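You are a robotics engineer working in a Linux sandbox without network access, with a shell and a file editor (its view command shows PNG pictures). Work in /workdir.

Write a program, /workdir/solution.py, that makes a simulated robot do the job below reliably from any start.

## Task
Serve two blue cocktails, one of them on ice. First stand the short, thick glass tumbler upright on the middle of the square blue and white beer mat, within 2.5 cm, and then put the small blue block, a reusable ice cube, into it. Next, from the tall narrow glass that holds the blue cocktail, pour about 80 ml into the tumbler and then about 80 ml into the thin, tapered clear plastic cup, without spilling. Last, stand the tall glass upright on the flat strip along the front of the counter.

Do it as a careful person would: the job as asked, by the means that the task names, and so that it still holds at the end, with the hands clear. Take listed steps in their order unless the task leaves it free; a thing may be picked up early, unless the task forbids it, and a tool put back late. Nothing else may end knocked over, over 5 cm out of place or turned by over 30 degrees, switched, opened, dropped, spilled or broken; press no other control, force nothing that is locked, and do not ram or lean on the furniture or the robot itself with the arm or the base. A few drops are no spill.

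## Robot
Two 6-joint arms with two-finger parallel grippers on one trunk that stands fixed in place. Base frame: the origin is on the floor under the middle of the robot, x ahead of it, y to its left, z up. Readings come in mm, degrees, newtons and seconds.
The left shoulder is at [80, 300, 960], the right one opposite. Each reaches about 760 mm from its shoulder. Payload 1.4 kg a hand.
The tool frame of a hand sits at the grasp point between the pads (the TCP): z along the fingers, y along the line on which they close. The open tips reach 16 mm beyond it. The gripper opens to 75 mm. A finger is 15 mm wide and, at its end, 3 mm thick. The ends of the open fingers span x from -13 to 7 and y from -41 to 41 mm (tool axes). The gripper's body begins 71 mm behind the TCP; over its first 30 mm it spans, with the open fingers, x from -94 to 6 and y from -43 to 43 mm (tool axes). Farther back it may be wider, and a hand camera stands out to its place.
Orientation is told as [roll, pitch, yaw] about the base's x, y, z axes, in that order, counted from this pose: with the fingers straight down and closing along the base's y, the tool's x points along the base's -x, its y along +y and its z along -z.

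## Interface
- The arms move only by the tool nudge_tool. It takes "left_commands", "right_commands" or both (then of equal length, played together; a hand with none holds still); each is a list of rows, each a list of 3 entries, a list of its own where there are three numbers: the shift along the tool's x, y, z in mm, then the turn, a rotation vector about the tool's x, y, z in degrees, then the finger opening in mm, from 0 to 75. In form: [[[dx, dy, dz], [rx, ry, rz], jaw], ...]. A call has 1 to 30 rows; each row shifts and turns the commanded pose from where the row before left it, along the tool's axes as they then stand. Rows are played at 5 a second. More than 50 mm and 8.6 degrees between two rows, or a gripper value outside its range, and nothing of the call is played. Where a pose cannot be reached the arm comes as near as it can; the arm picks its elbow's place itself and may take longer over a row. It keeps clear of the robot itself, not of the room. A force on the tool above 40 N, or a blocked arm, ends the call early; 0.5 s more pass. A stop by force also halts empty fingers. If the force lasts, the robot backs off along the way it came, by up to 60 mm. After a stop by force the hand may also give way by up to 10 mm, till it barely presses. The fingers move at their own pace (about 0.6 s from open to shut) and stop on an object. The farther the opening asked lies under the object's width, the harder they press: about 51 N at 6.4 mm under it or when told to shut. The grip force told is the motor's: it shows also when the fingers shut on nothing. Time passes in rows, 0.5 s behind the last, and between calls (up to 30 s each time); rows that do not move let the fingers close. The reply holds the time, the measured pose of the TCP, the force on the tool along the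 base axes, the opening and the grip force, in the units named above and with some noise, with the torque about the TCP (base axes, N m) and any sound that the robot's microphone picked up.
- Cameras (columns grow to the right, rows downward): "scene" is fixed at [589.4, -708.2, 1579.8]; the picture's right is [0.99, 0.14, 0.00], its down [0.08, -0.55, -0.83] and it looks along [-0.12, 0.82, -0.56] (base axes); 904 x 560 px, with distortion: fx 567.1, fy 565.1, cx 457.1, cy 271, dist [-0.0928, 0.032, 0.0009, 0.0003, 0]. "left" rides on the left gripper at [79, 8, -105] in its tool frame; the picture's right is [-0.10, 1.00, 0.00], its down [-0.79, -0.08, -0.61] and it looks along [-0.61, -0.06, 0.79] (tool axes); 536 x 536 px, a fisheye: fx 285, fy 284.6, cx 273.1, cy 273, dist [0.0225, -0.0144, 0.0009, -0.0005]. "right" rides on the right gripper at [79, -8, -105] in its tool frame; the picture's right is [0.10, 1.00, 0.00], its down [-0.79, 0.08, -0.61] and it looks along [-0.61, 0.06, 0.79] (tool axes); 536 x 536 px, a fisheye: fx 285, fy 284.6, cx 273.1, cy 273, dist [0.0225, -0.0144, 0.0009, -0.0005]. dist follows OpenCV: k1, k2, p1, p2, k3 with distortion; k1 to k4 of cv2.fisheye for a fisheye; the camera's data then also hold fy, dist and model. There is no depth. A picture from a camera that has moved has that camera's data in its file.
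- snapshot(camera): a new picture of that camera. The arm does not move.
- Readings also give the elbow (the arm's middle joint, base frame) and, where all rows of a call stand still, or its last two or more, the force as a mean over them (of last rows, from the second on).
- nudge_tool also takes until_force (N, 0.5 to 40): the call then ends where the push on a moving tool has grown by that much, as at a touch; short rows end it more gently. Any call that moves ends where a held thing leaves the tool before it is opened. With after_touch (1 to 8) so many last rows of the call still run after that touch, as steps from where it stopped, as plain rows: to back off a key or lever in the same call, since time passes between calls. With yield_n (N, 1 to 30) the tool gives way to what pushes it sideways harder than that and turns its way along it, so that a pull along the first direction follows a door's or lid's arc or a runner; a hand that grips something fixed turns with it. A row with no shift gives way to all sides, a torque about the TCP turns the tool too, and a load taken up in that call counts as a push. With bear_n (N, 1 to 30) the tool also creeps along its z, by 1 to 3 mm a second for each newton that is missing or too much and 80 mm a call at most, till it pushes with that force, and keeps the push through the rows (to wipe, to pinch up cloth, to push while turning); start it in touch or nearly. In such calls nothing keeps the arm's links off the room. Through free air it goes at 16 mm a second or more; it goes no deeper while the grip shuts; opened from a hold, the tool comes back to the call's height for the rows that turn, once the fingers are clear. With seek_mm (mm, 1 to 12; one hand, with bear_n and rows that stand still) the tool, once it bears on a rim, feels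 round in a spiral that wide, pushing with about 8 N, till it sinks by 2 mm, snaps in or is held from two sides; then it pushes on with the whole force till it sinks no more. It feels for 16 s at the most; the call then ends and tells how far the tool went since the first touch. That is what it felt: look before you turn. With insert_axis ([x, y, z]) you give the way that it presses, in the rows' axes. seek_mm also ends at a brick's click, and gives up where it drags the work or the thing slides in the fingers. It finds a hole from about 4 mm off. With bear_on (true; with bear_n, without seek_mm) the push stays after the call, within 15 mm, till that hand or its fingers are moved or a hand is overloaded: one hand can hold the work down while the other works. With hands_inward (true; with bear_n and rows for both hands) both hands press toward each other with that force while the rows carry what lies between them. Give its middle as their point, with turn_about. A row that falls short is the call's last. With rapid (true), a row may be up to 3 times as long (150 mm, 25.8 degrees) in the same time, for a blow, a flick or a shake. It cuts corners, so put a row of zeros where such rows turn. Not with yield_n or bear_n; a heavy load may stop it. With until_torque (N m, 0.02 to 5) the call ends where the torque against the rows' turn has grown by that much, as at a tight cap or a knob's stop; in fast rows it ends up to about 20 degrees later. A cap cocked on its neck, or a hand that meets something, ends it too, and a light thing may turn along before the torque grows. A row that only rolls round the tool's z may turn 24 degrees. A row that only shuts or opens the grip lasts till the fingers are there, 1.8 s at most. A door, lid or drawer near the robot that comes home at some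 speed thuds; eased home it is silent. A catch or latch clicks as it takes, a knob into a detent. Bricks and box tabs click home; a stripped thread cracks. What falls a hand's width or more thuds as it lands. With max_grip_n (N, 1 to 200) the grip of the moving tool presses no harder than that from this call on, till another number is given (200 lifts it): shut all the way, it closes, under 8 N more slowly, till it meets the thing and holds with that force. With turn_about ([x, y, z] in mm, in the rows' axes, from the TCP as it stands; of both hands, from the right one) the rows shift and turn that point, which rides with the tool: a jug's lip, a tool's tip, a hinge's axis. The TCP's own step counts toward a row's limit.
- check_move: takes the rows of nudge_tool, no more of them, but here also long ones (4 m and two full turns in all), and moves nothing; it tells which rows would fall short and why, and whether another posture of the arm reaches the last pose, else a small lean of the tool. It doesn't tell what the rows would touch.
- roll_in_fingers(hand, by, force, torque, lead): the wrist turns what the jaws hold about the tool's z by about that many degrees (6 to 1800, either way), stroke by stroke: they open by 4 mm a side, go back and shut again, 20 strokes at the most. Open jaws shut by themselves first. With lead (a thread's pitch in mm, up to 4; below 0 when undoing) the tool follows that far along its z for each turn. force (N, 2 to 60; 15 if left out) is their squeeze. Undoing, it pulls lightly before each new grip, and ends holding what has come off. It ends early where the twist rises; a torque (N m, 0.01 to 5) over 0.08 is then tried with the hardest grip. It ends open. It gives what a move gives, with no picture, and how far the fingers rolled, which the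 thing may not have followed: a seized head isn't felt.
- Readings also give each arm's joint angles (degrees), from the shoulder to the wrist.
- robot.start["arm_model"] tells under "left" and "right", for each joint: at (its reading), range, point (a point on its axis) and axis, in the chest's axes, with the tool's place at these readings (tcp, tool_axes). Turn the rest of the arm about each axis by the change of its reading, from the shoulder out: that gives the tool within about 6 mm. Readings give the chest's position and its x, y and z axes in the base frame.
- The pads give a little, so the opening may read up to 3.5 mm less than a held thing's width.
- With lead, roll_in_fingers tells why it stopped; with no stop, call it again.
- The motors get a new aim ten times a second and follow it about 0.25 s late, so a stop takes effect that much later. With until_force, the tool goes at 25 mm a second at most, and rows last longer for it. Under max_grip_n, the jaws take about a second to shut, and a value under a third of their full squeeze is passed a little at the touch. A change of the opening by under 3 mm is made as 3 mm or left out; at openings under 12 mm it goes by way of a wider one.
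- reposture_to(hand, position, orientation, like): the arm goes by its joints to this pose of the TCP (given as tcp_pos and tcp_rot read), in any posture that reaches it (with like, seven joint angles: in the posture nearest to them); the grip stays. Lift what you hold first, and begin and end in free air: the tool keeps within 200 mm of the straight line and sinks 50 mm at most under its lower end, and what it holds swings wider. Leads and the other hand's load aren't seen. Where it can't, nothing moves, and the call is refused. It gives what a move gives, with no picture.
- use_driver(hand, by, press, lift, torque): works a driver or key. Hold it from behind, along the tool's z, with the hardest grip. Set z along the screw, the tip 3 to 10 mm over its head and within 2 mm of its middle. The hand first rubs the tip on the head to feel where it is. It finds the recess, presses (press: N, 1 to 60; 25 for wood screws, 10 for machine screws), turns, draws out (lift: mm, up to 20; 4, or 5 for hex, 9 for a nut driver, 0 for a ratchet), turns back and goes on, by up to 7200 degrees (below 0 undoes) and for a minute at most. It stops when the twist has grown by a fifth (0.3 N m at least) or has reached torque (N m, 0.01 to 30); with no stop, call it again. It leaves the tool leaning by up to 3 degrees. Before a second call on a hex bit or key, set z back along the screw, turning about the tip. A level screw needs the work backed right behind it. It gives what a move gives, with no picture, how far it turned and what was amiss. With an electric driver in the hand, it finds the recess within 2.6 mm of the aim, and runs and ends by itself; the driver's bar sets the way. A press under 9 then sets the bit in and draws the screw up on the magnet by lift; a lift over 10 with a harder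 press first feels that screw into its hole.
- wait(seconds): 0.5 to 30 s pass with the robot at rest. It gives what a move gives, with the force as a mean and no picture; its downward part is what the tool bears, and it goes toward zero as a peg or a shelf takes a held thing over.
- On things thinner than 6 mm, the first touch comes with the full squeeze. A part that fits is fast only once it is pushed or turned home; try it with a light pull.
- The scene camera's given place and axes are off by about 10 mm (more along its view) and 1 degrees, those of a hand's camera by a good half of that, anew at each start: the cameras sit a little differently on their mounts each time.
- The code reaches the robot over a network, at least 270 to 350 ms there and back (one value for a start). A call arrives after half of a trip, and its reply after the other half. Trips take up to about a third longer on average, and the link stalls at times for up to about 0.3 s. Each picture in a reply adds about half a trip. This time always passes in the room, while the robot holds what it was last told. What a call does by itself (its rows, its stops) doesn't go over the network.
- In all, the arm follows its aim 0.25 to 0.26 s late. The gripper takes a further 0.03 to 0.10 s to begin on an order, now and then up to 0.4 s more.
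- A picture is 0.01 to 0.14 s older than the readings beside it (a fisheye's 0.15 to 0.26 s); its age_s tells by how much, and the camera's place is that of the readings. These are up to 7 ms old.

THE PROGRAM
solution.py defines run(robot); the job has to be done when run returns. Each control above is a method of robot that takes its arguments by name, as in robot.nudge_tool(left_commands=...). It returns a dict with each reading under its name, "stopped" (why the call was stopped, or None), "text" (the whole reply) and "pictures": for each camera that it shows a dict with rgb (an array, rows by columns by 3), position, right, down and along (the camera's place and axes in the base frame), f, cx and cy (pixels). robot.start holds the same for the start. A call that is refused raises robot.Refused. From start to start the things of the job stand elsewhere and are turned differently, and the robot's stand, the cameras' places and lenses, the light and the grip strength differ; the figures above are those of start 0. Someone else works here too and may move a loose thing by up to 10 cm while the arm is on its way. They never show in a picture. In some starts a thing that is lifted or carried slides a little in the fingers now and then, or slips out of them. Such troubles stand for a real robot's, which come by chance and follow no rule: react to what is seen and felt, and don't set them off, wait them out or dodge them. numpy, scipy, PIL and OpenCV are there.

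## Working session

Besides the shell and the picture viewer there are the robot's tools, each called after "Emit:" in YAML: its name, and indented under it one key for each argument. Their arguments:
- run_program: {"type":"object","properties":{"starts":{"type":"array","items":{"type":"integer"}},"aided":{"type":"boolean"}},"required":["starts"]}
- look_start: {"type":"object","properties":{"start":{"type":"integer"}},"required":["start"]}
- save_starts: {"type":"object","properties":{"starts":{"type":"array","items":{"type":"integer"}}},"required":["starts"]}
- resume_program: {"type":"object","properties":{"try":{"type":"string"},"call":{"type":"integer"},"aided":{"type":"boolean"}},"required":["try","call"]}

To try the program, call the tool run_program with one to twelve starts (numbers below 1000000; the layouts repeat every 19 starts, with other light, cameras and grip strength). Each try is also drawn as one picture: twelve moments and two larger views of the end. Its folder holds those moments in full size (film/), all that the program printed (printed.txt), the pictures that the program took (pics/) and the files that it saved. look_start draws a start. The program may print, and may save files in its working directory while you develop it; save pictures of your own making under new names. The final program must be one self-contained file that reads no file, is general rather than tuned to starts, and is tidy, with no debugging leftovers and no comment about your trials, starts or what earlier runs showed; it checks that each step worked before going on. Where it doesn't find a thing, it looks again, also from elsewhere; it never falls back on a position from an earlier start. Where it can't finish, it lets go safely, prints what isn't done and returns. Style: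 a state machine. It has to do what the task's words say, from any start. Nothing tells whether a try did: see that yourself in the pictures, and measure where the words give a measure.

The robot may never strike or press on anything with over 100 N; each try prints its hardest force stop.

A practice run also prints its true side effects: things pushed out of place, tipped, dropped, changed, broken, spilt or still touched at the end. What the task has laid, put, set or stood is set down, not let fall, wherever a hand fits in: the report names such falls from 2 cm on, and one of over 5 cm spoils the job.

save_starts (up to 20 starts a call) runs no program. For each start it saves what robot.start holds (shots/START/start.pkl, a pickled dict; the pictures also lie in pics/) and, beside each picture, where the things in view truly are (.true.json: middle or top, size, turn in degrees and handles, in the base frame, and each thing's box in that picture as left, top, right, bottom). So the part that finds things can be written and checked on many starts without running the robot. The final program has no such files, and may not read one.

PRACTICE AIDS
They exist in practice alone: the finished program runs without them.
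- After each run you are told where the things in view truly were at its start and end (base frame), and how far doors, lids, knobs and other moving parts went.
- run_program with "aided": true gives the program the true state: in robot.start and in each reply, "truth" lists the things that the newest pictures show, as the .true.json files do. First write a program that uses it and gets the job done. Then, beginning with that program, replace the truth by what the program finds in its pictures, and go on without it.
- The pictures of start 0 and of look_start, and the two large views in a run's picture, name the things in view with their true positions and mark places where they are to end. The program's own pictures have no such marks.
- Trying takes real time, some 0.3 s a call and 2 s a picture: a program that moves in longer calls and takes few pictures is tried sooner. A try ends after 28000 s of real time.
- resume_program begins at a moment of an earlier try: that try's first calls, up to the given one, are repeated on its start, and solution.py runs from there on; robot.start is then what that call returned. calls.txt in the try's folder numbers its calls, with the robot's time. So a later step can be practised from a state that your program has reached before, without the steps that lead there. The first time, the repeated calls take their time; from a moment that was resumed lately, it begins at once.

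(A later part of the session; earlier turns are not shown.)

View /tmp/a.png

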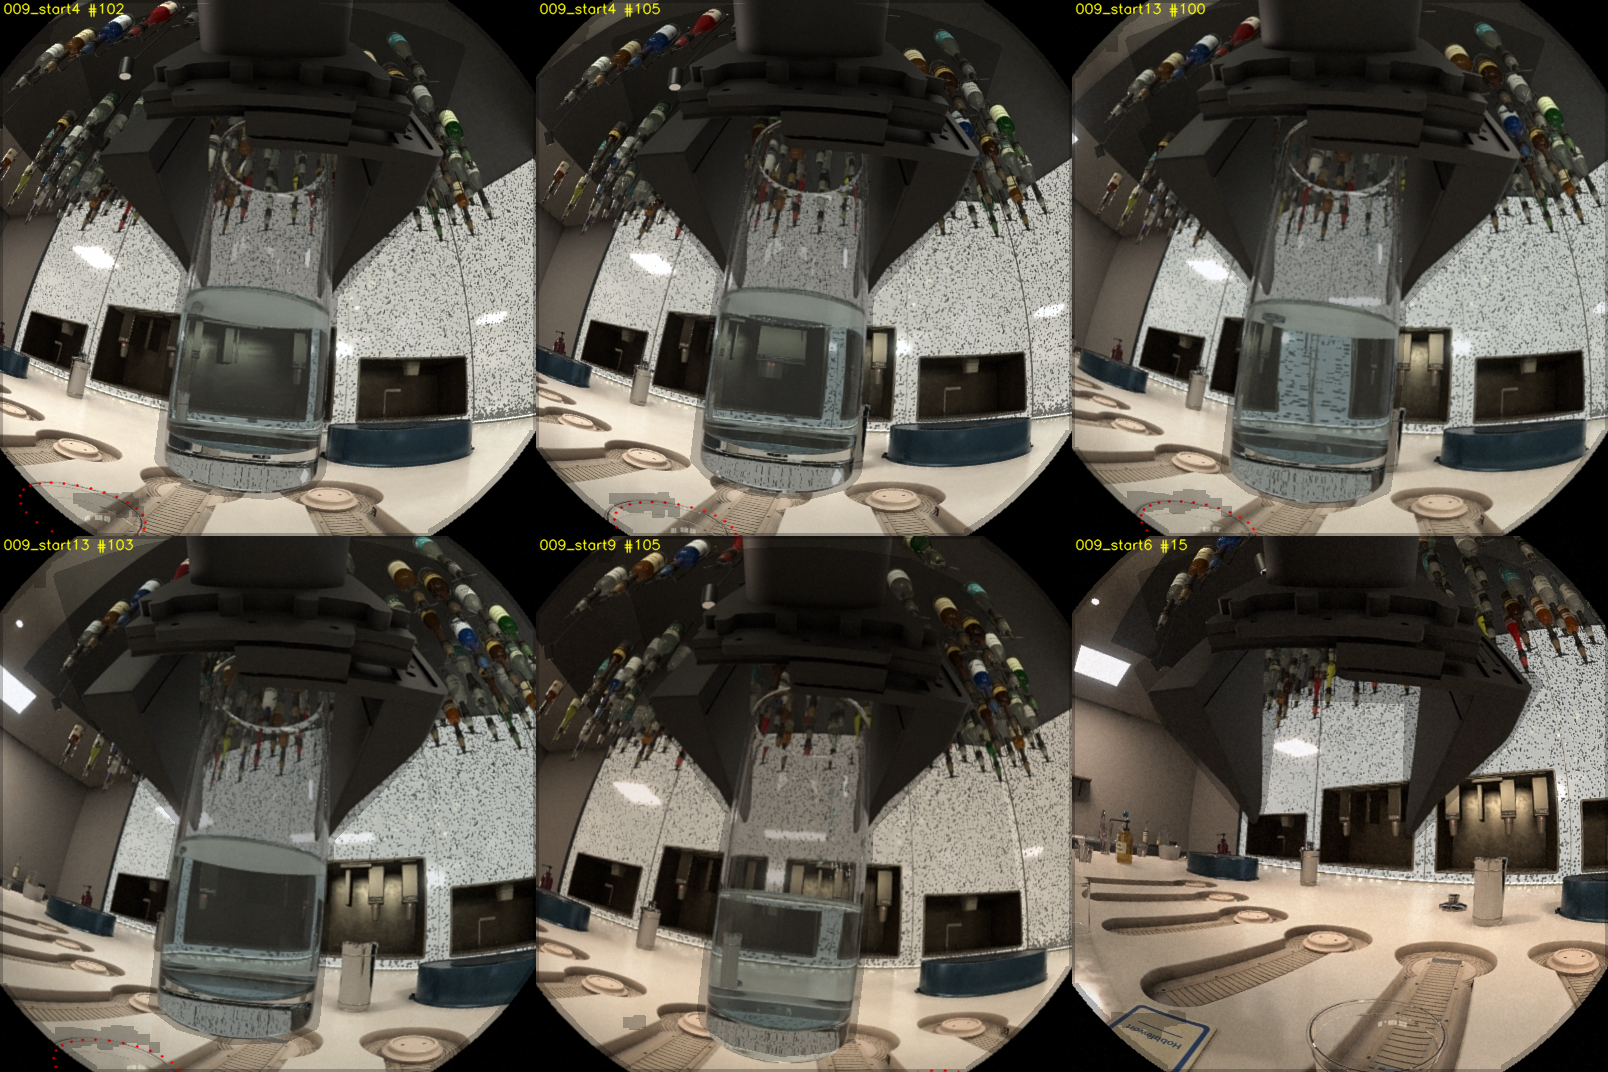

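```bash
cd /workdir && python3 dev/show.py tumbler 011_start12:88,96,130,139,148 011_start15:133 | cut -c1-150
```

```text
011_start12 88 aim-pose [-1.2 -5.6 -5.6] [-0.1  0.6 -0.3] trim [ 0.2 -0.4 -0.1  0.1  0.1 -0. ]
011_start12 96 aim-pose [-1.9 -4.7 -1.9] [ 0.   0.2 -0.3] trim [0. 0. 0. 0. 0. 0.]
011_start12 130 aim-pose [-0.1 -1.8  1. ] [ 0.1 -0.6 -0. ] trim [ 0.1  0.7 -0.2  0.1  0.6  0.3]
011_start12 139 aim-pose [ -3.7 -10.6  -5.5] [-1.5  1.3 -0.2] trim [ 0.1  1.1 -0.4 -0.5  0.1  0.3]
011_start12 148 aim-pose [-0.7 -0.4 -3. ] [-0.  -0.1 -0.3] trim [0. 0. 0. 0. 0. 0.]
011_start15 133 aim-pose [ 7.9  7.8 48. ] [ 5.2 -6.5 -0.2] trim [ 0.   1.8  2.4  6.  -0.3  0.4]
```

View /tmp/a.png

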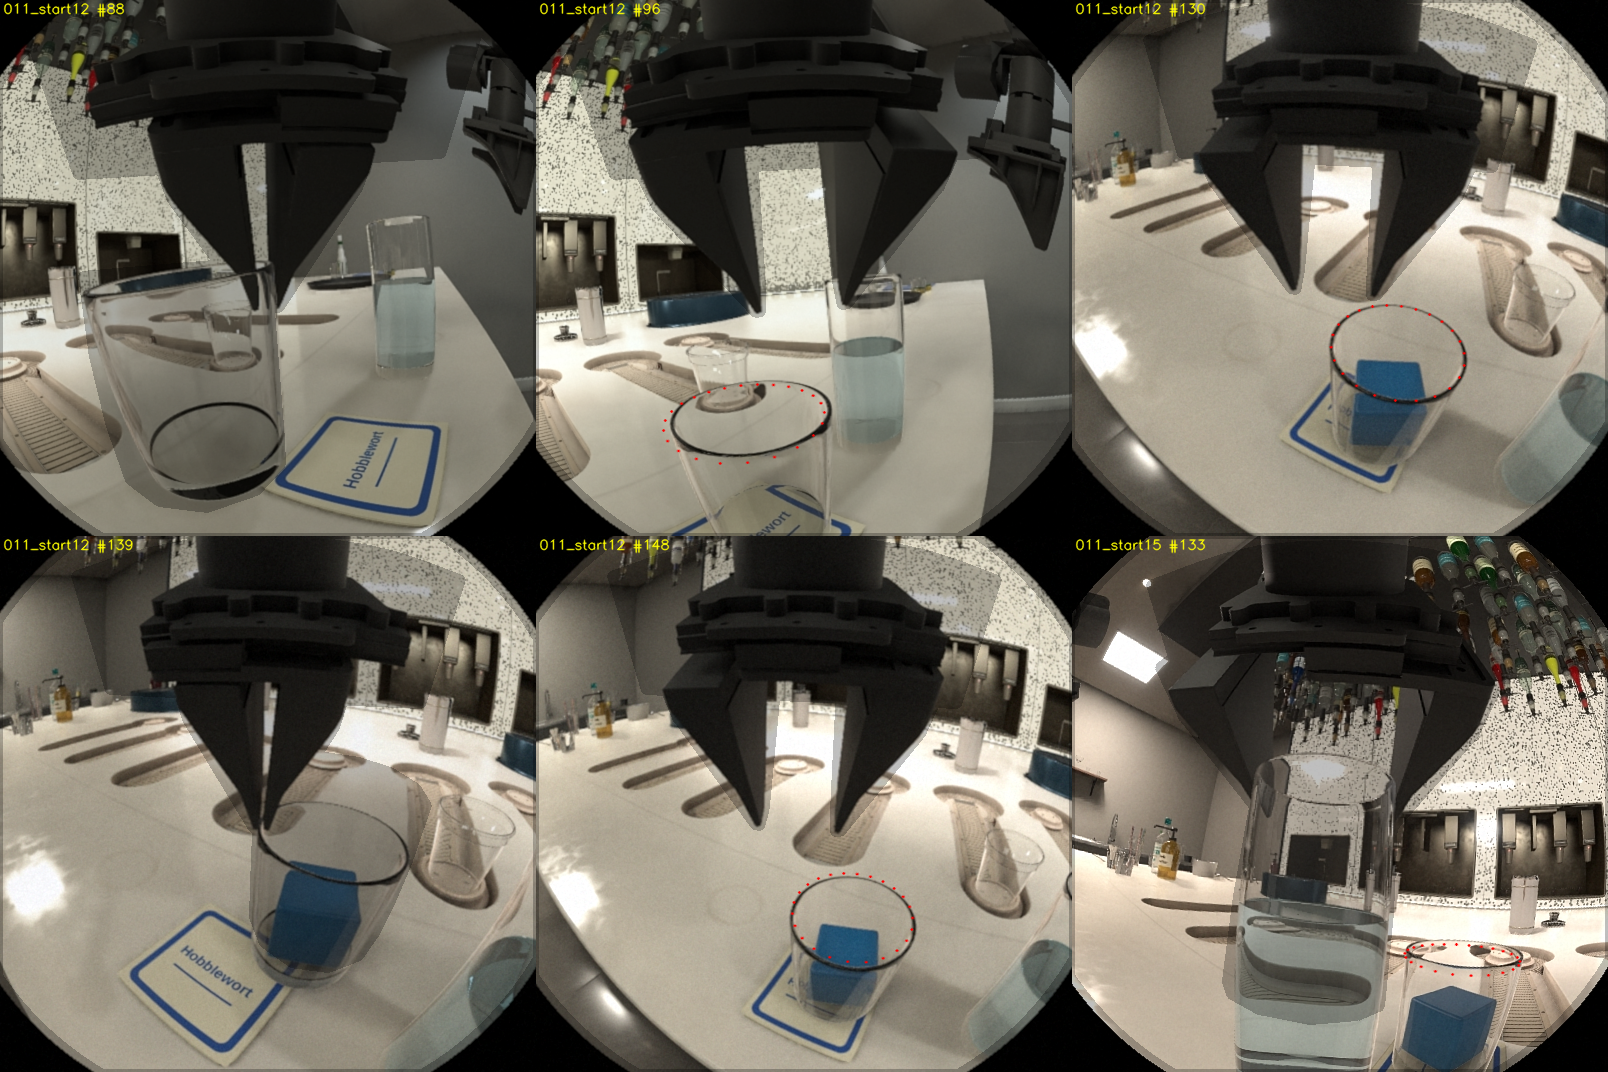

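```bash
cd /workdir && cat > dev/calls.py <<'E'
"""calls.py run from to: the readings of some calls"""
from util import *
m=module(); log=pickle.load(open('/workdir/runs/'+sys.argv[1]+'/log.pkl','rb')); np.set_printoptions(precision=1)
for r in log[int(sys.argv[2]):int(sys.argv[3])+1]:
    if r['call']=='snapshot': print(r['n'],'snap',r['kw']['camera'],[ (t['name'][:4],np.round(t['centre']).tolist()) for t in r.get('truth',[]) if t['name'] in sys.argv[4:]]); continue
    c=list(r['kw'])[0][:-9] if r['call']=='nudge_tool' else c; H=r['hands'][c]; p=np.array(r[c+'_tcp_pos'])
    print(r['n'],'t%.0f'%r['time'],r['tag'].split('/')[-1][:9],c[0],len(r['kw'].get(c+'_commands',[])),'pos',p,'cmd-pos',H['command'][0]-p,'F',np.array(r[c+'_contact_force']),'w',r[c+'_grip_width'],'g',r[c+'_gripper_force'],(r['stopped'] or '')[:40],[ (t['name'][:4],np.round(t['centre']).tolist()) for t in r.get('truth',[]) if t['name'] in sys.argv[4:]] or '')
E
dev/notes.sh 'pick glass|holds glass' runs/011_start15 | cut -c1-100; cd dev; python3 calls.py 011_start15 121 133 'tall glass'; python3 calls.py 011_start12 133 139 tumbler
```

```text
### runs/011_start15
#68 t135 -- pick glass
#79 t160 holds glass left pitch 75.0 az -23 width 61.2 61.2 foot [85.2 0. 21.8] offsets [0.2 -0. 0.2
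#115 t229 -- pick glass
#129 t265 holds glass right pitch 75.0 az -12 width 61.2 62.0 foot [87.5 0. 21.4] offsets [-0.3 -0.7
121 t245 settle r 4 pos [ 475.7 -196.9  993.5] cmd-pos [ 0.4 -2.  -3.6] F [-0.4  0.   1.5] w 74.9 g 0.1  [('tall', [541.0, -207.0, 975.0])]
122 snap right [('tall', [541.0, -207.0, 975.0])]
123 t249 pick r 10 pos [ 541.6 -212.1  976.1] cmd-pos [ 4.7 -0.3  2.4] F [-3.8 -0.9 -0.3] w 74.9 g 0.0  [('tall', [541.0, -207.0, 975.0])]
124 t250 settle r 4 pos [ 547.4 -210.3  985.1] cmd-pos [ 3.  -0.8  0.3] F [-2.5 -1.2 -0.5] w 74.9 g 0.2  [('tall', [541.0, -207.0, 975.0])]
125 t252 settle r 4 pos [ 547.4 -210.6  984.9] cmd-pos [ 1.3 -0.9 -1.7] F [-1.9  0.5  0.8] w 74.9 g 0.1  [('tall', [541.0, -207.0, 975.0])]
126 t254 grip r 1 pos [ 547.4 -210.8  984.8] cmd-pos [ 1.3 -0.7 -1.6] F [-2.6 -1.1  1.1] w 61.2 g 49.5  [('tall', [541.0, -207.0, 975.0])]
127 t259 pick r 19 pos [ 557.9 -208.7 1043.4] cmd-pos [ 1.9 -0.6 15.9] F [ 1.5  0.8 -0.4] w 62.0 g 50.0  [('tall', [548.0, -202.0, 976.0])]
128 t262 settle r 10 pos [ 555.  -208.1 1042.5] cmd-pos [ -5.6  -2.6 -14.2] F [2.2 1.1 2.3] w 62.0 g 49.4  [('tall', [546.0, -202.0, 976.0])]
129 t265 settle r 10 pos [ 553.8 -207.8 1041.5] cmd-pos [-11.1  -4.7 -36.8] F [2.7 1.3 4.3] w 62.0 g 50.2  [('tall', [546.0, -203.0, 976.0])]
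130 t270 inspect r 21 pos [ 475.3   38.9 1079.2] cmd-pos [ 5.2  7.6 25.2] F [ 0.8  1.2 -3.7] w 62.0 g 49.6  [('tall', [445.0, 16.0, 1015.0])]
131 snap right [('tall', [445.0, 16.0, 1015.0])]
132 t275 gauge_gla r 14 pos [ 515.1   72.4 1076.4] cmd-pos [ 6.8  7.5 45.8] F [-1.7 -1.5 -4.3] w 62.0 g 49.0  [('tall', [500.0, 67.0, 1004.0])]
133 snap right [('tall', [500.0, 67.0, 1004.0])]
133 t332 settle r 4 pos [477.9 -82.5 990.7] cmd-pos [ 0.6 -0.5  5.8] F [ 1.2  0.3 -0.7] w 36.4 g 0.1  [('tumb', [497.0, -122.0, 948.0])]
134 t333 grip r 1 pos [478.1 -82.6 991.6] cmd-pos [ 0.4 -0.4  4.9] F [ 3.7  1.1 -0.1] w 4.9 g 50.3  [('tumb', [496.0, -122.0, 948.0])]
135 t336 pick r 11 pos [ 475.7  -85.8 1026.9] cmd-pos [ 6.8  2.9 10.7] F [-4.2 -1.1 -5. ] w 4.2 g 0.3  [('tumb', [494.0, -117.0, 952.0])]
136 t338 settle r 4 pos [ 477.6  -82.4 1026.4] cmd-pos [7.9 3.5 5.4] F [-2.2 -1.5 -1.7] w 2.1 g 50.0  [('tumb', [495.0, -116.0, 952.0])]
137 t339 settle r 4 pos [ 478.7  -79.9 1024.6] cmd-pos [7.8 1.4 1.9] F [-5.3 -3.2 -3.8] w 2.1 g 49.9  [('tumb', [496.0, -115.0, 952.0])]
138 t342 inspect r 8 pos [ 530.6 -115.6 1020.8] cmd-pos [ 5.7 -6.6  1.4] F [5.6 3.5 3.2] w 2.1 g 50.2  [('tumb', [548.0, -148.0, 949.0])]
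139 snap right [('tumb', [548.0, -148.0, 949.0])]
```

```bash
cd /workdir && cat > dev/tseat.py <<'E'
"""the held tumbler: where does its floor ring show?"""
from runv import *
m=module(); ims=[]; D=[]
for run in sorted(glob.glob('/workdir/runs/0[01][91]_start*')):
    for r,h,v,T in replay(m,run,lambda r:r['call']=='snapshot' and r['kw']['camera']!='scene' and r['n']<200 and (r['hands'][r['kw']['camera']]['load'] or [0])[0]=='tumbler'):
        D.append((run.split('/')[-1],r['n'],h.masked(h.in_tool_axes(v),h.width(),None),tuple(h.load),h.width()))
for d in D: d[2].eye=None
pickle.dump([(a,b,dict(v.__dict__),l,w) for a,b,v,l,w in D],open('/tmp/seat.pkl','wb'))
for run,n,v,l,w in D:
    L=m.Load(*l); best=[]
    class Ring(m.Vessel): pass
    def pose_for(x):
        s=m.turn([0,x[2],0]); return s@L.foot+[x[0],x[3],x[1]],s@L.axes
    x,_,sc=m.fit_outline(v,m.TUMBLER,pose_for,np.zeros(4),np.array([8,8,8,1.]),(24,16,10,4,2,1.5))
    for rr in np.arange(28,40,.5):
        for z in np.arange(4,22,.5):
            px=v.project(m.posed(rr*m.heading(np.arange(72)*5.)+z*m.UP,*pose_for(x)))
            best.append((m.sample(v.channels['dark'],px[None]).mean(),rr,z))
    print(run,n,'pitch',L.pitch,'w',L.width,w,'rim %.2f'%sc,x.round(1),'floor',max(best)[1:])
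    im=big(v,1); dots(im,v.project(m.posed(m.TUMBLER.outline(None)[0][::3],*pose_for(x))),1,r=.9); ims.append(label(im[::-1,::-1][200:,60:460],run[2:]+' %d'%n))
ims=ims[12:24]; ims+=[0*ims[0]]*(-len(ims)%4)
cv2.imwrite('/tmp/a.png',np.vstack([np.hstack(ims[i:i+4]) for i in range(0,len(ims),4)])[...,::-1])
E
python3 dev/tseat.py | sed 's/np.float64//g'
```

```text
009_start0 35 pitch 52.0 w 6.8 6.2 rim 0.14 [ 1.2  1.2 -3.4 -0. ] floor ((28.0), (4.5))
009_start10 33 pitch 45.0 w 6.1 5.8 rim 0.27 [-0.2  3.  -2.  -0.1] floor ((34.0), (6.0))
009_start11 32 pitch 52.0 w 7.2 7.0 rim 0.39 [-2.5 -1.  -6.9 -0. ] floor ((28.0), (4.0))
009_start13 30 pitch 52.0 w 6.5 6.3 rim 0.23 [-0.2  0.2 -5.4 -0. ] floor ((34.5), (4.0))
009_start15 55 pitch 52.0 w 5.9 5.5 rim 0.21 [ 0.2  1.2 -3.3  0. ] floor ((30.5), (4.0))
009_start2 29 pitch 52.0 w 7.2 7.0 rim 0.30 [ 1.   5.2 -0.7  0.1] floor ((39.5), (4.0))
009_start3 28 pitch 45.0 w 6.1 5.8 rim 0.33 [-1.9  1.3  0.4 -0. ] floor ((34.0), (9.0))
009_start4 30 pitch 60.0 w 9.0 8.8 rim 0.28 [-4.9  2.3 -2.7 -0.1] floor ((37.5), (5.5))
009_start6 63 pitch 60.0 w 8.2 6.6 rim 0.23 [-4.2  3.9 -4.9 -0.2] floor ((28.0), (4.0))
009_start7 31 pitch 45.0 w 5.5 5.5 rim 0.67 [ 2.1  2.   5.1 -0. ] floor ((31.5), (19.5))
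009_start8 31 pitch 60.0 w 6.7 6.7 rim 0.27 [-2.2  2.2 -1.1  0.1] floor ((31.5), (4.5))
009_start9 30 pitch 52.0 w 6.2 6.2 rim 0.25 [-0.7  2.6  1.5 -0.1] floor ((28.0), (12.0))
011_start1 32 pitch 60.0 w 7.6 6.7 rim 0.38 [ 2.8 -3.5 -3.   0. ] floor ((38.0), (5.5))
011_start12 88 pitch 52.0 w 6.6 5.9 rim 0.24 [ 3.1  4.2 -3.2 -0.1] floor ((39.5), (8.0))
011_start12 139 pitch 25.0 w 4.9 2.1 rim 0.09 [-1.  -6.6  4.8 -0.1] floor ((28.0), (11.0))
011_start13 32 pitch 52.0 w 6.8 6.6 rim 0.32 [ 2.8 -0.5 -3.8 -0.1] floor ((29.5), (4.5))
011_start14 35 pitch 45.0 w 6.2 5.9 rim 0.28 [4.3 3.7 6.1 0. ] floor ((36.0), (13.0))
011_start15 32 pitch 52.0 w 6.6 5.5 rim 0.35 [ 4.9  6.2 -2.1  0. ] floor ((29.0), (4.0))
011_start15 57 pitch 60.0 w 9.0 8.6 rim 0.22 [-1.  -0.9 -4.  -0.1] floor ((28.5), (4.0))
011_start16 33 pitch 52.0 w 7.3 7.0 rim 0.22 [ 0.6  0.  -2.8 -0. ] floor ((30.5), (5.0))
011_start18 37 pitch 45.0 w 5.8 5.8 rim 0.12 [ 0.9  1.3 -1.1 -0. ] floor ((28.5), (6.5))
011_start2 41 pitch 52.0 w 7.0 6.8 rim 0.25 [ 4.4 -1.5  0.1 -0.1] floor ((39.5), (7.0))
011_start5 32 pitch 52.0 w 5.9 5.6 rim 0.26 [2.6 6.6 0.4 0.1] floor ((36.5), (6.5))
011_start6 55 pitch 60.0 w 8.5 7.8 rim 0.41 [-0.6 -0.5 -7.3  0. ] floor ((28.0), (4.0))
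011_start8 35 pitch 60.0 w 7.0 6.7 rim 0.26 [2.8 4.1 2.1 0.1] floor ((36.5), (12.0))
011_start9 34 pitch 52.0 w 8.3 8.1 rim 0.39 [-0.3  0.1 -2.8 -0. ] floor ((29.5), (7.0))
```

View /tmp/a.png

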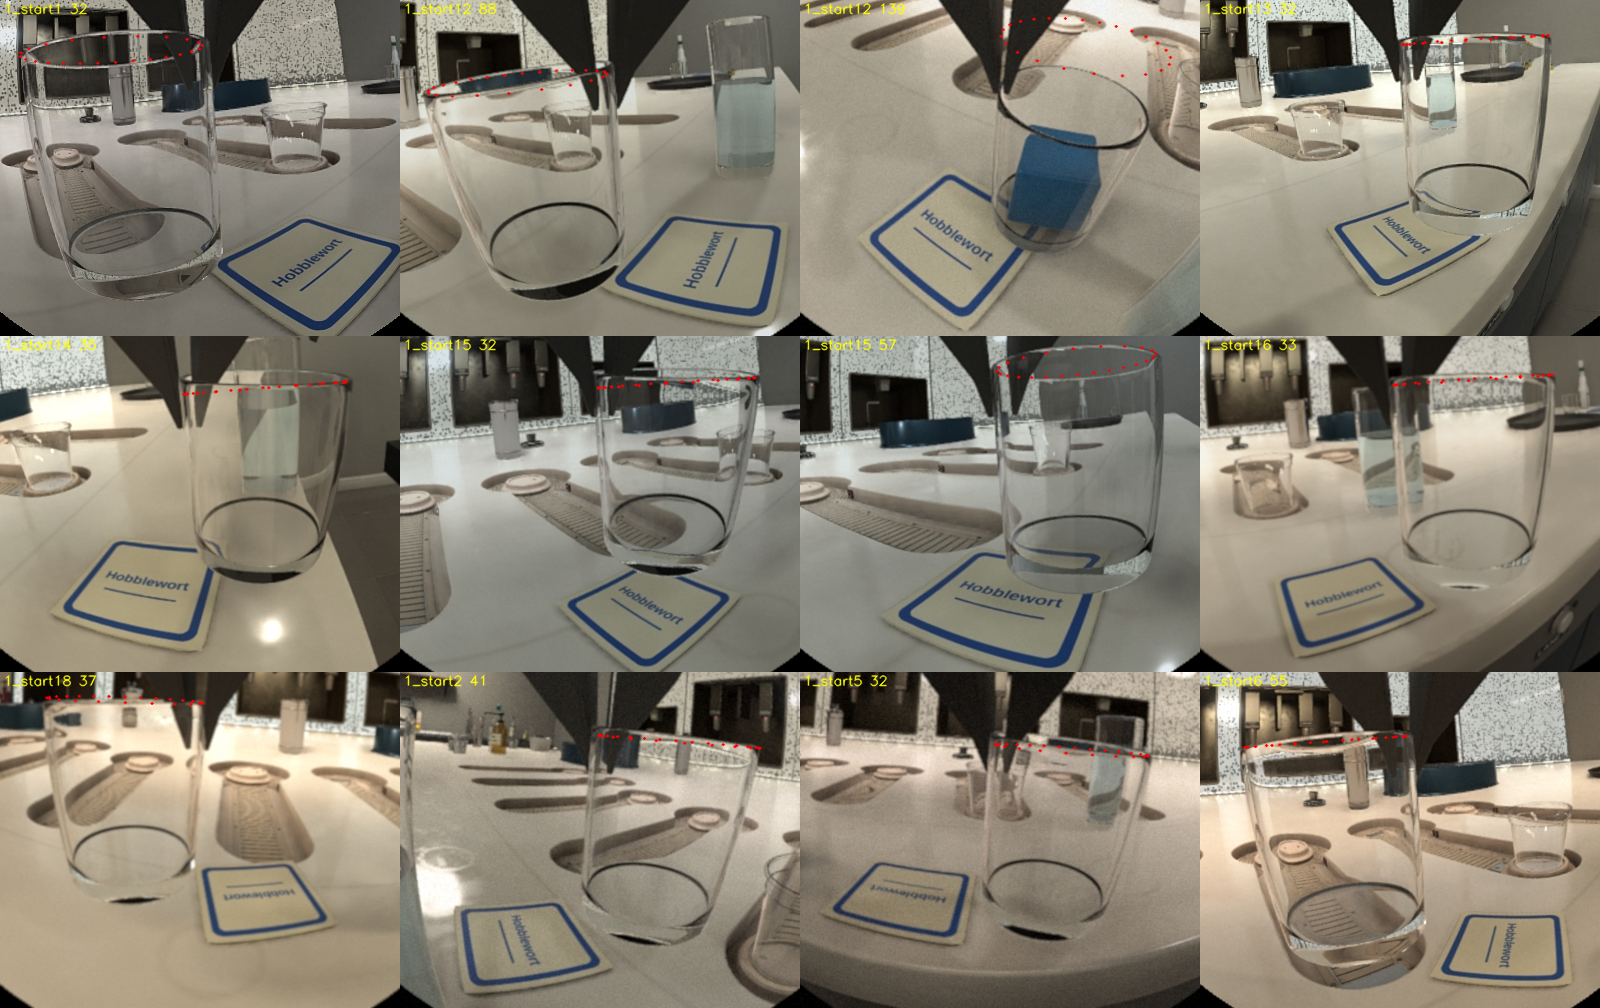

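```bash
cd /workdir && cat > /tmp/t.py <<'E'
import sys; sys.path.insert(0,'/workdir/dev')
from runv import *
m=module(); out=[]
for run in sorted(glob.glob('/workdir/runs/011_start*')):
    for r,h,v,T in replay(m,run,lambda r:r['call']=='snapshot' and r['kw']['camera']!='scene' and r['n']<60 and 'tumbler' in r['places'] and 'place_' not in r['tag'] and 'cube' not in r['tag']):
        s=m.fit(v,m.TUMBLER,r['next']['places']['tumbler'] if 'tumbler' in r['next']['places'] else r['places']['tumbler'])
        if s.score<.85: continue
        fr=m.turn([*s.tilt,0]); foot=s.place[:3]+92*(m.UP-fr[:,2]); best=[]; d=v.channels['dark']; d=cv2.GaussianBlur(d,(0,0),.7)-cv2.GaussianBlur(d,(0,0),3)
        for rr in np.arange(28,40,.25):
            for z in np.arange(4,22,.25):
                px=v.project(m.posed(rr*m.heading(np.arange(72)*5.)+z*m.UP,foot,fr)); best.append(((m.sample(d,px[None])*v.sees(px)).mean(),rr,z))
        out.append(max(best))
out=np.array(out); print(len(out)); print(out[np.argsort(-out[:,0])][:16].T)
E
python3 /tmp/t.py
```

```text
21
[[ 0.07  0.06  0.06  0.05  0.05  0.05  0.05  0.04  0.03  0.03  0.03  0.03  0.03  0.03  0.03  0.02]
 [31.5  32.25 32.25 28.75 31.5  32.25 36.   31.75 31.5  35.5  37.75 32.   31.5  31.75 31.75 32.  ]
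 [10.25  6.5   7.5  15.    5.75  8.5  16.25  9.25  9.5  16.5  21.5   8.5   9.75  9.    9.    7.5 ]]
```

```bash
cd /workdir && cat > dev/tseat2.py <<'E'
from runv import *
m=module(); ims=[]
ring=m.Vessel(radius=33,height=float(sys.argv[2]),ring=float(sys.argv[1]),line_width=2.0,contrast=.15); ring.lowest_view=5; O=[]
for run,n,d,l,w in pickle.load(open('/tmp/seat.pkl','rb')):
    v=m.View.__new__(m.View); v.__dict__.update(d); L=m.Load(*l); t0=time.time()
    up=L.axes[:,2]; A=np.stack([np.cross([0,1,0],up),[0,1,0],up],1)
    v.position,v.axes=(v.position-L.foot)@A,A.T@v.axes
    S=[m.fit(v,ring,p) for p in ring.candidates(v,m.around(np.zeros(3),16),np.arange(-24,7,3.),3)]; s=max(S,key=lambda s:s.score)
    log=pickle.load(open('runs/'+run+'/log.pkl','rb')); T={}; e=None
    for r in log:
        for t in r.get('truth',[]): T[t['name']]=t
        if r['n']>n and 'place_tumbler' not in r['tag']: e=np.array(T['tumbler']['centre'])-T['beer mat']['centre']; break
        if r['n']>n and 'grip' in r['tag']: H=r['hands'][list(r['kw'])[0][:-9]]; az=m.bearing(H['aim'][1][:,1])-90
    print(run,n,'pitch',L.pitch,'side %+d'%np.sign(L.foot[1]),'w',L.width,w,'%.2f'%s.score,s.place[:3].round(1),s.tilt.round(1),'placed',(e@m.turn([0,0,az]))[:2].round(0),'%.1fs'%(time.time()-t0)); O.append([*s.place[:3],*s.tilt])
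    im=big(v,1); dots(im,drawn(m,ring,v,s.place,s.tilt)[1][::3],1,r=.9); ims.append(label(im[::-1,::-1][200:,60:460],run[2:]+' %d'%n))
print(np.median(O,0))
ims=ims[12:24]; ims+=[0*ims[0]]*(-len(ims)%4)
cv2.imwrite('/tmp/a.png',np.vstack([np.hstack(ims[i:i+4]) for i in range(0,len(ims),4)])[...,::-1])
E
python3 dev/tseat2.py 32.5 12
```

```text
009_start0 35 pitch 52.0 side +1 w 6.8 6.2 0.67 [ 0.3 -5.6 -4.9] [-3.6 -2. ] placed [ 2. -6.] 0.1s
009_start10 33 pitch 45.0 side +1 w 6.1 5.8 0.73 [ 0.4 -1.9 -4.1] [ 0.3 -2.4] placed [-0. -4.] 0.1s
009_start11 32 pitch 52.0 side +1 w 7.2 7.0 0.73 [-1.7 -3.  -2.4] [-0.5 -2.8] placed [-2. -7.] 0.1s
009_start13 30 pitch 52.0 side +1 w 6.5 6.3 0.73 [ 1.8 -5.1 -4.8] [-2.7 -0.5] placed [-4. -6.] 0.1s
009_start15 55 pitch 52.0 side -1 w 5.9 5.5 0.69 [ 1.1  5.1 -4. ] [ 2.1 -3.1] placed [-4.  7.] 0.1s
009_start2 29 pitch 52.0 side -1 w 7.2 7.0 0.65 [ 0.5  5.4 -4.5] [ 0.7 -2.1] placed [1. 4.] 0.1s
009_start3 28 pitch 45.0 side +1 w 6.1 5.8 0.72 [-1.2 -2.6 -0.8] [ 0.4 -1.9] placed [-1. -5.] 0.1s
009_start4 30 pitch 60.0 side +1 w 9.0 8.8 0.70 [ 0.5 -4.3  0. ] [-1.1 -5.9] placed [ 2. -6.] 0.1s
009_start6 63 pitch 60.0 side +1 w 8.2 6.6 0.64 [ 3.4 -3.1 -3. ] [-0.9 -2.9] placed [ 5. -3.] 0.1s
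009_start7 31 pitch 45.0 side +1 w 5.5 5.5 0.70 [ 1.5 -0.6 -3.3] [ 0.3 -2.3] placed [ 0. -2.] 0.1s
009_start8 31 pitch 60.0 side -1 w 6.7 6.7 0.64 [ 6.2  1.  -5.1] [2.4 2. ] placed [0. 0.] 0.1s
009_start9 30 pitch 52.0 side +1 w 6.2 6.2 0.68 [ 1.  -2.9 -3.3] [-0.4 -3.7] placed [-3. -8.] 0.2s
011_start1 32 pitch 60.0 side +1 w 7.6 6.7 0.69 [-1.2 -3.7 -3.5] [-1.4 -1.8] placed [-1. -6.] 0.1s
011_start12 88 pitch 52.0 side +1 w 6.6 5.9 0.72 [ 5.1 -5.3 -6.2] [-3.  -5.5] placed [ 11. -10.] 0.1s
011_start12 139 pitch 25.0 side -1 w 4.9 2.1 0.34 [-11.7   4.3 -20.3] [-2.1  5.4] placed [  8. -14.] 0.1s
011_start13 32 pitch 52.0 side -1 w 6.8 6.6 0.69 [-1.   6.1 -4.1] [ 2.6 -1.8] placed [-2.  4.] 0.1s
011_start14 35 pitch 45.0 side -1 w 6.2 5.9 0.63 [ 1.2  3.8 -3.9] [ 1.4 -3.8] placed [5. 2.] 0.1s
011_start15 32 pitch 52.0 side -1 w 6.6 5.5 0.58 [12.9  5.3 -5. ] [ 1.6 -7.7] placed [22.  2.] 0.1s
011_start15 57 pitch 60.0 side -1 w 9.0 8.6 0.71 [-0.7  6.1 -3.1] [ 2.4 -3.8] placed [-1.  5.] 0.1s
011_start16 33 pitch 52.0 side -1 w 7.3 7.0 0.69 [ 0.   5.2 -3.2] [ 2.3 -2.6] placed [-0.  3.] 0.1s
011_start18 37 pitch 45.0 side +1 w 5.8 5.8 0.74 [-1.1 -4.6 -5.6] [-1.3 -1.5] placed [-1. -2.] 0.1s
011_start2 41 pitch 52.0 side -1 w 7.0 6.8 0.68 [-3.2  5.9 -3.7] [ 3. -2.] placed [-5.  9.] 0.1s
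011_start5 32 pitch 52.0 side -1 w 5.9 5.6 0.65 [ 5.   5.4 -5.9] [ 2.1 -5. ] placed [6. 3.] 0.1s
011_start6 55 pitch 60.0 side +1 w 8.5 7.8 0.68 [-1.  -5.3 -4.4] [-2.  -3.4] placed [13. -3.] 0.1s
011_start8 35 pitch 60.0 side -1 w 7.0 6.7 0.64 [-1.6  5.9 -6.4] [ 2.1 -2.3] placed [3. 4.] 0.1s
011_start9 34 pitch 52.0 side +1 w 8.3 8.1 0.68 [-1.6 -3.3 -3.2] [-0.7 -3.7] placed [-5. -8.] 0.1s
[ 0.34 -1.26 -4.05  0.29 -2.47]
```

```bash
cd /workdir/dev; python3 calls.py 011_start18 84 97 | cut -c1-130; python3 calls.py 011_start6 106 118 | cut -c1-130; python3 - <<'E'
import pickle,numpy as np
np.set_printoptions(precision=1,suppress=True)
for run,n in(('011_start18',90),('011_start6',111),('011_start6',116)):
    log=pickle.load(open(f'/workdir/runs/{run}/log.pkl','rb')); r=log[n]; print([np.round(x[0]).tolist() for x in r['kw']['right_commands']][-10:]); print(log[n-1]['hands']['right']['trim'],r['hands']['right']['trim'],log[n-2].get('right_joint angles'),r['right_joint angles'])
E
```

```text
84 t162 inspect r 20 pos [ 498.4    4.4 1126.7] cmd-pos [ 5.8  4.5 33.2] F [-2.5 -2.1 -5.4] w 61.0 g 57.7  
85 snap right []
86 t166 gauge_gla r 14 pos [ 506.3   28.9 1142.5] cmd-pos [ 2.   0.8 48.8] F [-3.5 -2.6 -6.6] w 61.0 g 57.8  
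87 snap right []
88 t170 gauge_gla r 10 pos [ 506.5   27.7 1175.4] cmd-pos [ 2.2  1.2 47.7] F [-4.  -5.  -8.4] w 61.0 g 58.0  
89 snap right []
90 t175 tip_glass r 10 pos [ 500.    23.1 1098.3] cmd-pos [10.3  7.1 89.6] F [ 0.1  0.2 -2.4] w 61.0 g 57.7 stopped in row 10 (rig
91 t176 tip_glass r 0 pos [ 500.1   22.9 1099. ] cmd-pos [ 5.8  3.7 51.1] F [ 3.6  2.6 -2.7] w 61.0 g 57.8  
92 t177 recover r 0 pos [ 500.1   23.  1098.8] cmd-pos [ 5.8  3.6 51.3] F [ 1.1  1.1 -3. ] w 61.0 g 58.4  
93 t180 inspect r 11 pos [ 515.7   18.3 1140.9] cmd-pos [ 7.3  4.5 35.3] F [-5.  -3.  -7.4] w 61.0 g 58.0  
94 snap right []
95 t184 gauge_gla r 13 pos [ 508.1   24.6 1152.4] cmd-pos [ 1.9  2.  46.8] F [-0.3 -0.6 -2.8] w 61.0 g 57.8  
96 snap right []
97 t188 tip_glass r 9 pos [ 508.    26.4 1155.5] cmd-pos [ 1.8  0.6 43.5] F [-0.6 -1.7 -4.2] w 61.0 g 58.4  
106 snap right []
107 t213 gauge_gla r 15 pos [ 544.1   23.  1147.1] cmd-pos [-1.4  2.  47.1] F [ 2.   1.1 -2.1] w 60.7 g 56.1  
108 snap right []
109 t217 gauge_gla r 10 pos [ 544.5   24.3 1185.2] cmd-pos [-0.1  0.8 42.3] F [5.  3.7 0.6] w 60.7 g 56.2  
110 snap right []
111 t222 tip_glass r 10 pos [ 541.8   22.  1102.3] cmd-pos [ 4.6  4.8 89.1] F [ 1.2  0.9 -3.2] w 60.7 g 55.6 stopped in row 10 (ri
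112 t222 tip_glass r 0 pos [ 542.2   21.8 1103.8] cmd-pos [ 4.7  2.5 52.4] F [ 2.1  1.5 -3.5] w 60.7 g 56.5  
113 t224 recover r 0 pos [ 542.3   21.7 1103.6] cmd-pos [ 4.6  2.6 52.6] F [ 2.1  2.3 -3. ] w 60.7 g 56.2  
114 t227 inspect r 11 pos [ 559.8   11.6 1126.4] cmd-pos [ 7.7  2.8 38.2] F [ -6.8  -4.  -10.5] w 60.7 g 55.8  
115 snap right []
116 t232 gauge_gla r 13 pos [ 544.5   15.7 1120.4] cmd-pos [ 5.3  6.  87.4] F [ 1.3  0.4 -2.1] w 60.7 g 55.8 stopped in row 13 (ri
117 t233 gauge_gla r 0 pos [ 545.3   14.7 1121.6] cmd-pos [ 2.9  2.4 52.9] F [ 4.1  2.4 -1.5] w 60.7 g 55.8  
118 t234 recover r 0 pos [ 545.2   14.9 1121.3] cmd-pos [ 3.   2.2 53.2] F [ 1.3  2.  -4.2] w 60.7 g 55.8  
[[4.0, -0.0, 0.0], [-1.0, -0.0, -1.0], [3.0, -0.0, -0.0], [-1.0, -0.0, -1.0], [-5.0, -0.0, -1.0], [9.0, -0.0, 1.0], [10.0, -0.0, 1.0], [8.0, -0.0, 1.0], [6.0, -0.0, 1.0], [3.0, -0.0, 0.0]]
[ 0.   0.6  0.4  0.5 -0.3  0.1] [ 0.   0.6  0.4  0.5 -0.3  0.1] [40.2, 13.7, 0.0, 79.0, 8.7, 103.9, 2.4] [40.2, 13.9, 0.0, 89.9, 5.1, 103.8, 2.5]
[[4.0, -0.0, 0.0], [-1.0, -0.0, -1.0], [3.0, -0.0, -0.0], [-1.0, -0.0, -1.0], [-5.0, -0.0, -1.0], [9.0, 0.0, 1.0], [10.0, 0.0, 1.0], [8.0, 0.0, 1.0], [6.0, 0.0, 1.0], [3.0, 0.0, 1.0]]
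[0.4 0.3 0.9 1.4 0.3 0.4] [0.4 0.3 0.9 1.4 0.3 0.4] [36.7, 20.0, 0.0, 70.0, 9.6, 100.4, 1.1] [36.6, 20.9, 0.0, 80.3, 6.8, 100.3, 1.0]
[[-8.0, 3.0, -4.0], [-17.0, 3.0, -7.0], [-15.0, 2.0, -5.0], [-13.0, 1.0, -4.0], [-11.0, 0.0, -2.0], [9.0, 0.0, 1.0], [10.0, 0.0, 1.0], [8.0, 0.0, 1.0], [6.0, 0.0, 1.0], [3.0, 0.0, 0.0]]
[0. 0. 0. 0. 0. 0.] [0. 0. 0. 0. 0. 0.] [31.3, 33.9, 0.0, 46.5, 38.1, 87.2, -2.7] [36.0, 19.8, 0.0, 79.7, 6.3, 100.3, 0.8]
```

```bash
cd /workdir; ls runs/010_start8; cut -c1-170 runs/010_start8/printed.txt | head -50; python3 - <<'E'
import pickle
d=pickle.load(open('/workdir/shots/0/start.pkl','rb')); print(d['arm_model']['right']['range'])
log=pickle.load(open('/workdir/runs/011_start18/log.pkl','rb')); print(log[90]['text'][:900])
E
```

```text
calls.txt
film
film.png
pics
printed.txt
solution.py
w t 169.9 p [ 525.6  132.5 1163.5] off 49.5 rot 8.7 None
row0 t 171.0 p [ 526.   132.8 1163.7] off 49.5 rot 8.6 None
row1 t 172.1 p [ 526.7  137.9 1156.7] off 57.5 rot 9.4 None
row2 t 173.1 p [ 530.3  140.3 1146.8] off 68.7 rot 10.5 None
row3 t 174.8 p [ 526.2  139.4 1104.9] off 111.6 rot 18.0 stopped in row 1 (ri
 wait t 176.6 p [ 526.2  139.4 1104.6] off 111.9 rot 18.0 None
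 repos t 177.7 p [ 533.1  144.1 1129. ] off 77.7 rot 11.5 None

row4 t 178.8 p [ 533.2  143.6 1137. ] off 70.2 rot 10.8 None
row5 t 180.0 p [ 534.1  144.3 1135.8] off 71.6 rot 10.8 None
up3x1 t 181.5 p [ 528.   140.3 1099.5] off 110.8 rot 17.9 stopped in row 1 (ri
 wait t 183.5 p [ 527.9  140.3 1099.1] off 111.2 rot 18.0 None
 repos t 184.6 p [ 534.8  145.4 1121.4] off 79.1 rot 11.5 None

up3x1 t 186.2 p [ 527.7  140.4 1085.9] off 117.4 rot 18.4 stopped in row 1 (ri
 wait t 188.0 p [ 527.7  140.4 1085.5] off 117.8 rot 18.5 None
 repos t 189.1 p [ 533.7  143.6 1117.9] off 75.5 rot 11.5 None

up3x1 t 190.6 p [ 527.2  139.9 1079.5] off 116.8 rot 18.5 stopped in row 1 (ri
 wait t 192.5 p [ 527.2  139.7 1078.6] off 117.7 rot 18.7 None
 repos t 193.6 p [ 532.5  144.7 1106.5] off 79.9 rot 12.0 None

up3x1 t 195.1 p [ 526.9  139.2 1071.7] off 117.7 rot 18.4 stopped in row 1 (ri
 wait t 196.9 p [ 526.9  139.2 1071.3] off 118.1 rot 18.5 None
 repos t 198.0 p [ 532.6  142.9 1104.4] off 74.9 rot 11.2 None

up3x1 t 199.6 p [ 525.7  138.8 1064.1] off 118.3 rot 18.4 stopped in row 1 (ri
 wait t 201.4 p [ 525.7  138.8 1063.2] off 119.2 rot 18.6 None
 repos t 202.5 p [ 531.6  144.3 1096.8] off 75.6 rot 11.2 None

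still3 t 204.0 p [ 532.   142.6 1098.9] off 73.4 rot 11.0 None
still8 t 206.4 p [ 532.   142.5 1098.9] off 73.4 rot 11.0 None
down t 208.1 p [ 528.7  139.4 1062.2] off 70.1 rot 10.9 None
up40x4 t 209.7 p [ 530.5  141.1 1105.1] off 67.2 rot 9.9 None
down t 211.3 p [ 528.1  139.5 1062.6] off 69.8 rot 10.9 None
up40x20 t 216.7 p [ 524.1  135.6 1063.4] off 109.2 rot 17.4 stopped in row 20 (r
 wait t 218.5 p [ 524.1  135.6 1063. ] off 109.6 rot 17.5 None
 repos t 219.6 p [ 531.6  142.7 1087.2] off 75.1 rot 11.1 None

down t 221.2 p [ 528.5  138.7 1051.7] off 70.6 rot 11.0 None
up50,down10 t 224.4 p [ 531.1  141.5 1099.1] off 63.2 rot 10.1 None
down t 226.6 p [ 520.7  132.5 1010.7] off 112.3 rot 18.5 stopped in row 4 (ri
 wait t 228.4 p [ 520.7  132.5 1010.7] off 112.3 rot 18.5 None
 repos t 229.6 p [ 529.2  138.4 1038.5] off 73.8 rot 11.2 None

up40x10+still t 234.1 p [ 524.1  134.6 1037.9] off 114.7 rot 17.9 stopped in row 16 (r
 wait t 235.9 p [ 523.9  134.7 1036.9] off 115.7 rot 18.1 None
 repos t 237.0 p [ 530.5  140.9 1068.3] off 74.0 rot 11.2 None

[[-148.0, 173.0], [-88.0, 118.0], [0.0, 0.0], [2.0, 175.0], [-88.0, 88.0], [2.0, 178.0], [-118.0, 118.0]]
time: 174.6
left_tcp_pos: [310.5, 366.6, 1074.8]
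left_tcp_rot: [0.2, -24.8, 15.0]
left_contact_force: [-1.0, -0.4, 0.0]
left_torque: [0.0, 0.04, -0.01]
left_grip_width: 75.0
left_gripper_force: 0.0
left_joint angles: [-14.8, -12.2, 0.0, 94.3, 73.2, 90.3, 0.2]
left_elbow: [25.0, 290.9, 1217.8]
right_tcp_pos: [500.0, 23.1, 1098.3]
right_tcp_rot: [-6.4, -71.5, 32.5]
right_contact_force: [0.1, 0.2, -2.4]
right_torque: [0.1, -0.09, -0.03]
right_grip_width: 61.0
right_gripper_force: 57.7
right_joint angles: [40.2, 13.9, 0.0, 89.9, 5.1, 103.8, 2.5]
right_elbow: [123.9, -246.1, 1216.0]
right joints allow a turn about the tool's z of: [110.0, -120.0]
chest position: [0.0, -0.0, 959.9]
chest axes: [[1.0, 0.0, -0.0001], [0.0, 1.0, 0.0], [0.0001, 0.0, 1.0]]
stops so far: 1
stopped in row 10 (right hand): the arm was blocked; the commanded pose is now the measured one
```

```bash
cd /workdir/dev; cat > /tmp/t.py <<'E'
import sys; sys.path.insert(0,'/workdir/dev')
from util import *
from scipy.spatial.transform import Rotation as Ro
m=module(); A=[]; np.set_printoptions(precision=1)
for run in sorted(glob.glob('/workdir/runs/0[01][19]_*')):
    log=pickle.load(open(run+'/log.pkl','rb')); arm=m.Arm(log[0]['arm_model']['right'],np.array(log[0]['chest position']),-1); bad=False
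    for i,r in enumerate(log[:220]):
        if r['call']!='nudge_tool' or 'right_commands' not in r['kw']: continue
        H=r['hands']['right']
        if not H['load'] or H['load'][0]!='glass' or bad: continue
        if r['stopped'] and '009' in run: bad=True
        p=np.array(r['right_tcp_pos']); R=Ro.from_euler('xyz',r['right_tcp_rot'],degrees=True).as_matrix()@m.FINGERS_DOWN
        g=np.linalg.norm(H['command'][0]-p); rot=np.linalg.norm(m.turn_vector(H['command'][1]@R.T)); dj=arm.posture(p,R)[0]-arm.posture(*H['command'])[0]
        give=arm.give(*H['aim'],H['weight'],H['centre'])
        row=(run[-11:],r['n'],round(g),round(rot,1),dj,'give',give[1:4],r['tag'].split('/')[0],len(r['kw']['right_commands']))
        if r['stopped']: print('STOP',*row)
        else: A.append(row)
print(len(A))
for k in (2,3): 
    for a in sorted(A,key=lambda a:-a[k])[:5]: print(*a)
for a in A:
    if a[0].endswith('start18') and a[1] in(86,88,97,95): print(*a)
E
python3 /tmp/t.py
```

```text
STOP /009_start6 117 102 17.0 [-0.3  3.7  2.7 10.7 -0.7  0.5] give [2.  1.3 4.3] tip_glass 19
STOP /009_start8 87 112 18.4 [ 0.3  4.3  2.1 12.1  0.1  0.4] give [2.3 1.4 5.9] tip_glass 6
STOP 011_start18 90 90 16.5 [ 0.   2.5  2.6 11.5 -0.3  0.3] give [2.  1.5 6.4] tip_glass 10
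STOP /011_start6 111 89 15.7 [-0.2  3.4  1.8 10.5 -0.5 -0.2] give [2.1 1.5 6.3] tip_glass 10
STOP /011_start6 116 88 15.9 [-0.3  2.5  2.1 11.4 -0.5  0.1] give [2.  1.3 4.6] gauge_glass 13
834
011_start15 169 88 14.9 [ 1.1 -3.2 -2.7 -9.  -3.6  4.9] give [1.8 1.4 6.2] give_up 9
009_start15 203 79 13.4 [-0.5 -1.9 -3.3 -8.1  0.4 -0.4] give [1.8 1.5 6.6] stand_glass 4
011_start15 168 74 12.6 [ 0.9 -2.9 -2.1 -7.5 -3.4  3.9] give [1.8 1.5 6.2] give_up 11
009_start10 89 70 10.6 [-0.3  2.6  2.5  5.5 -0.8  0.3] give [2.1 1.3 4.4] tip_glass 18
/009_start0 80 68 10.8 [-0.2  2.9  2.   5.9  0.2 -0.1] give [0. 0. 0.] take_glass 14
011_start15 169 88 14.9 [ 1.1 -3.2 -2.7 -9.  -3.6  4.9] give [1.8 1.4 6.2] give_up 9
009_start15 203 79 13.4 [-0.5 -1.9 -3.3 -8.1  0.4 -0.4] give [1.8 1.5 6.6] stand_glass 4
011_start15 168 74 12.6 [ 0.9 -2.9 -2.1 -7.5 -3.4  3.9] give [1.8 1.5 6.2] give_up 11
009_start11 88 68 10.9 [-0.   2.7  2.3  6.  -0.4 -0. ] give [1.9 1.3 4.6] tip_glass 18
/009_start0 80 68 10.8 [-0.2  2.9  2.   5.9  0.2 -0.1] give [0. 0. 0.] take_glass 14
011_start18 86 49 8.7 [ 0.   1.7  1.1  5.9 -0.2 -0. ] give [1.8 1.3 4.6] gauge_glass 14
011_start18 88 48 8.7 [ 0.   1.3  1.4  6.  -0.1  0.1] give [2.  1.5 6.4] gauge_glass 10
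011_start18 95 47 8.3 [-0.1  1.2  1.6  5.5 -0.3 -0.1] give [1.9 1.3 4.7] gauge_glass 13
011_start18 97 44 7.8 [ 0.   1.3  1.2  5.3 -0.2 -0. ] give [2.  1.5 6.3] tip_glass 9
```

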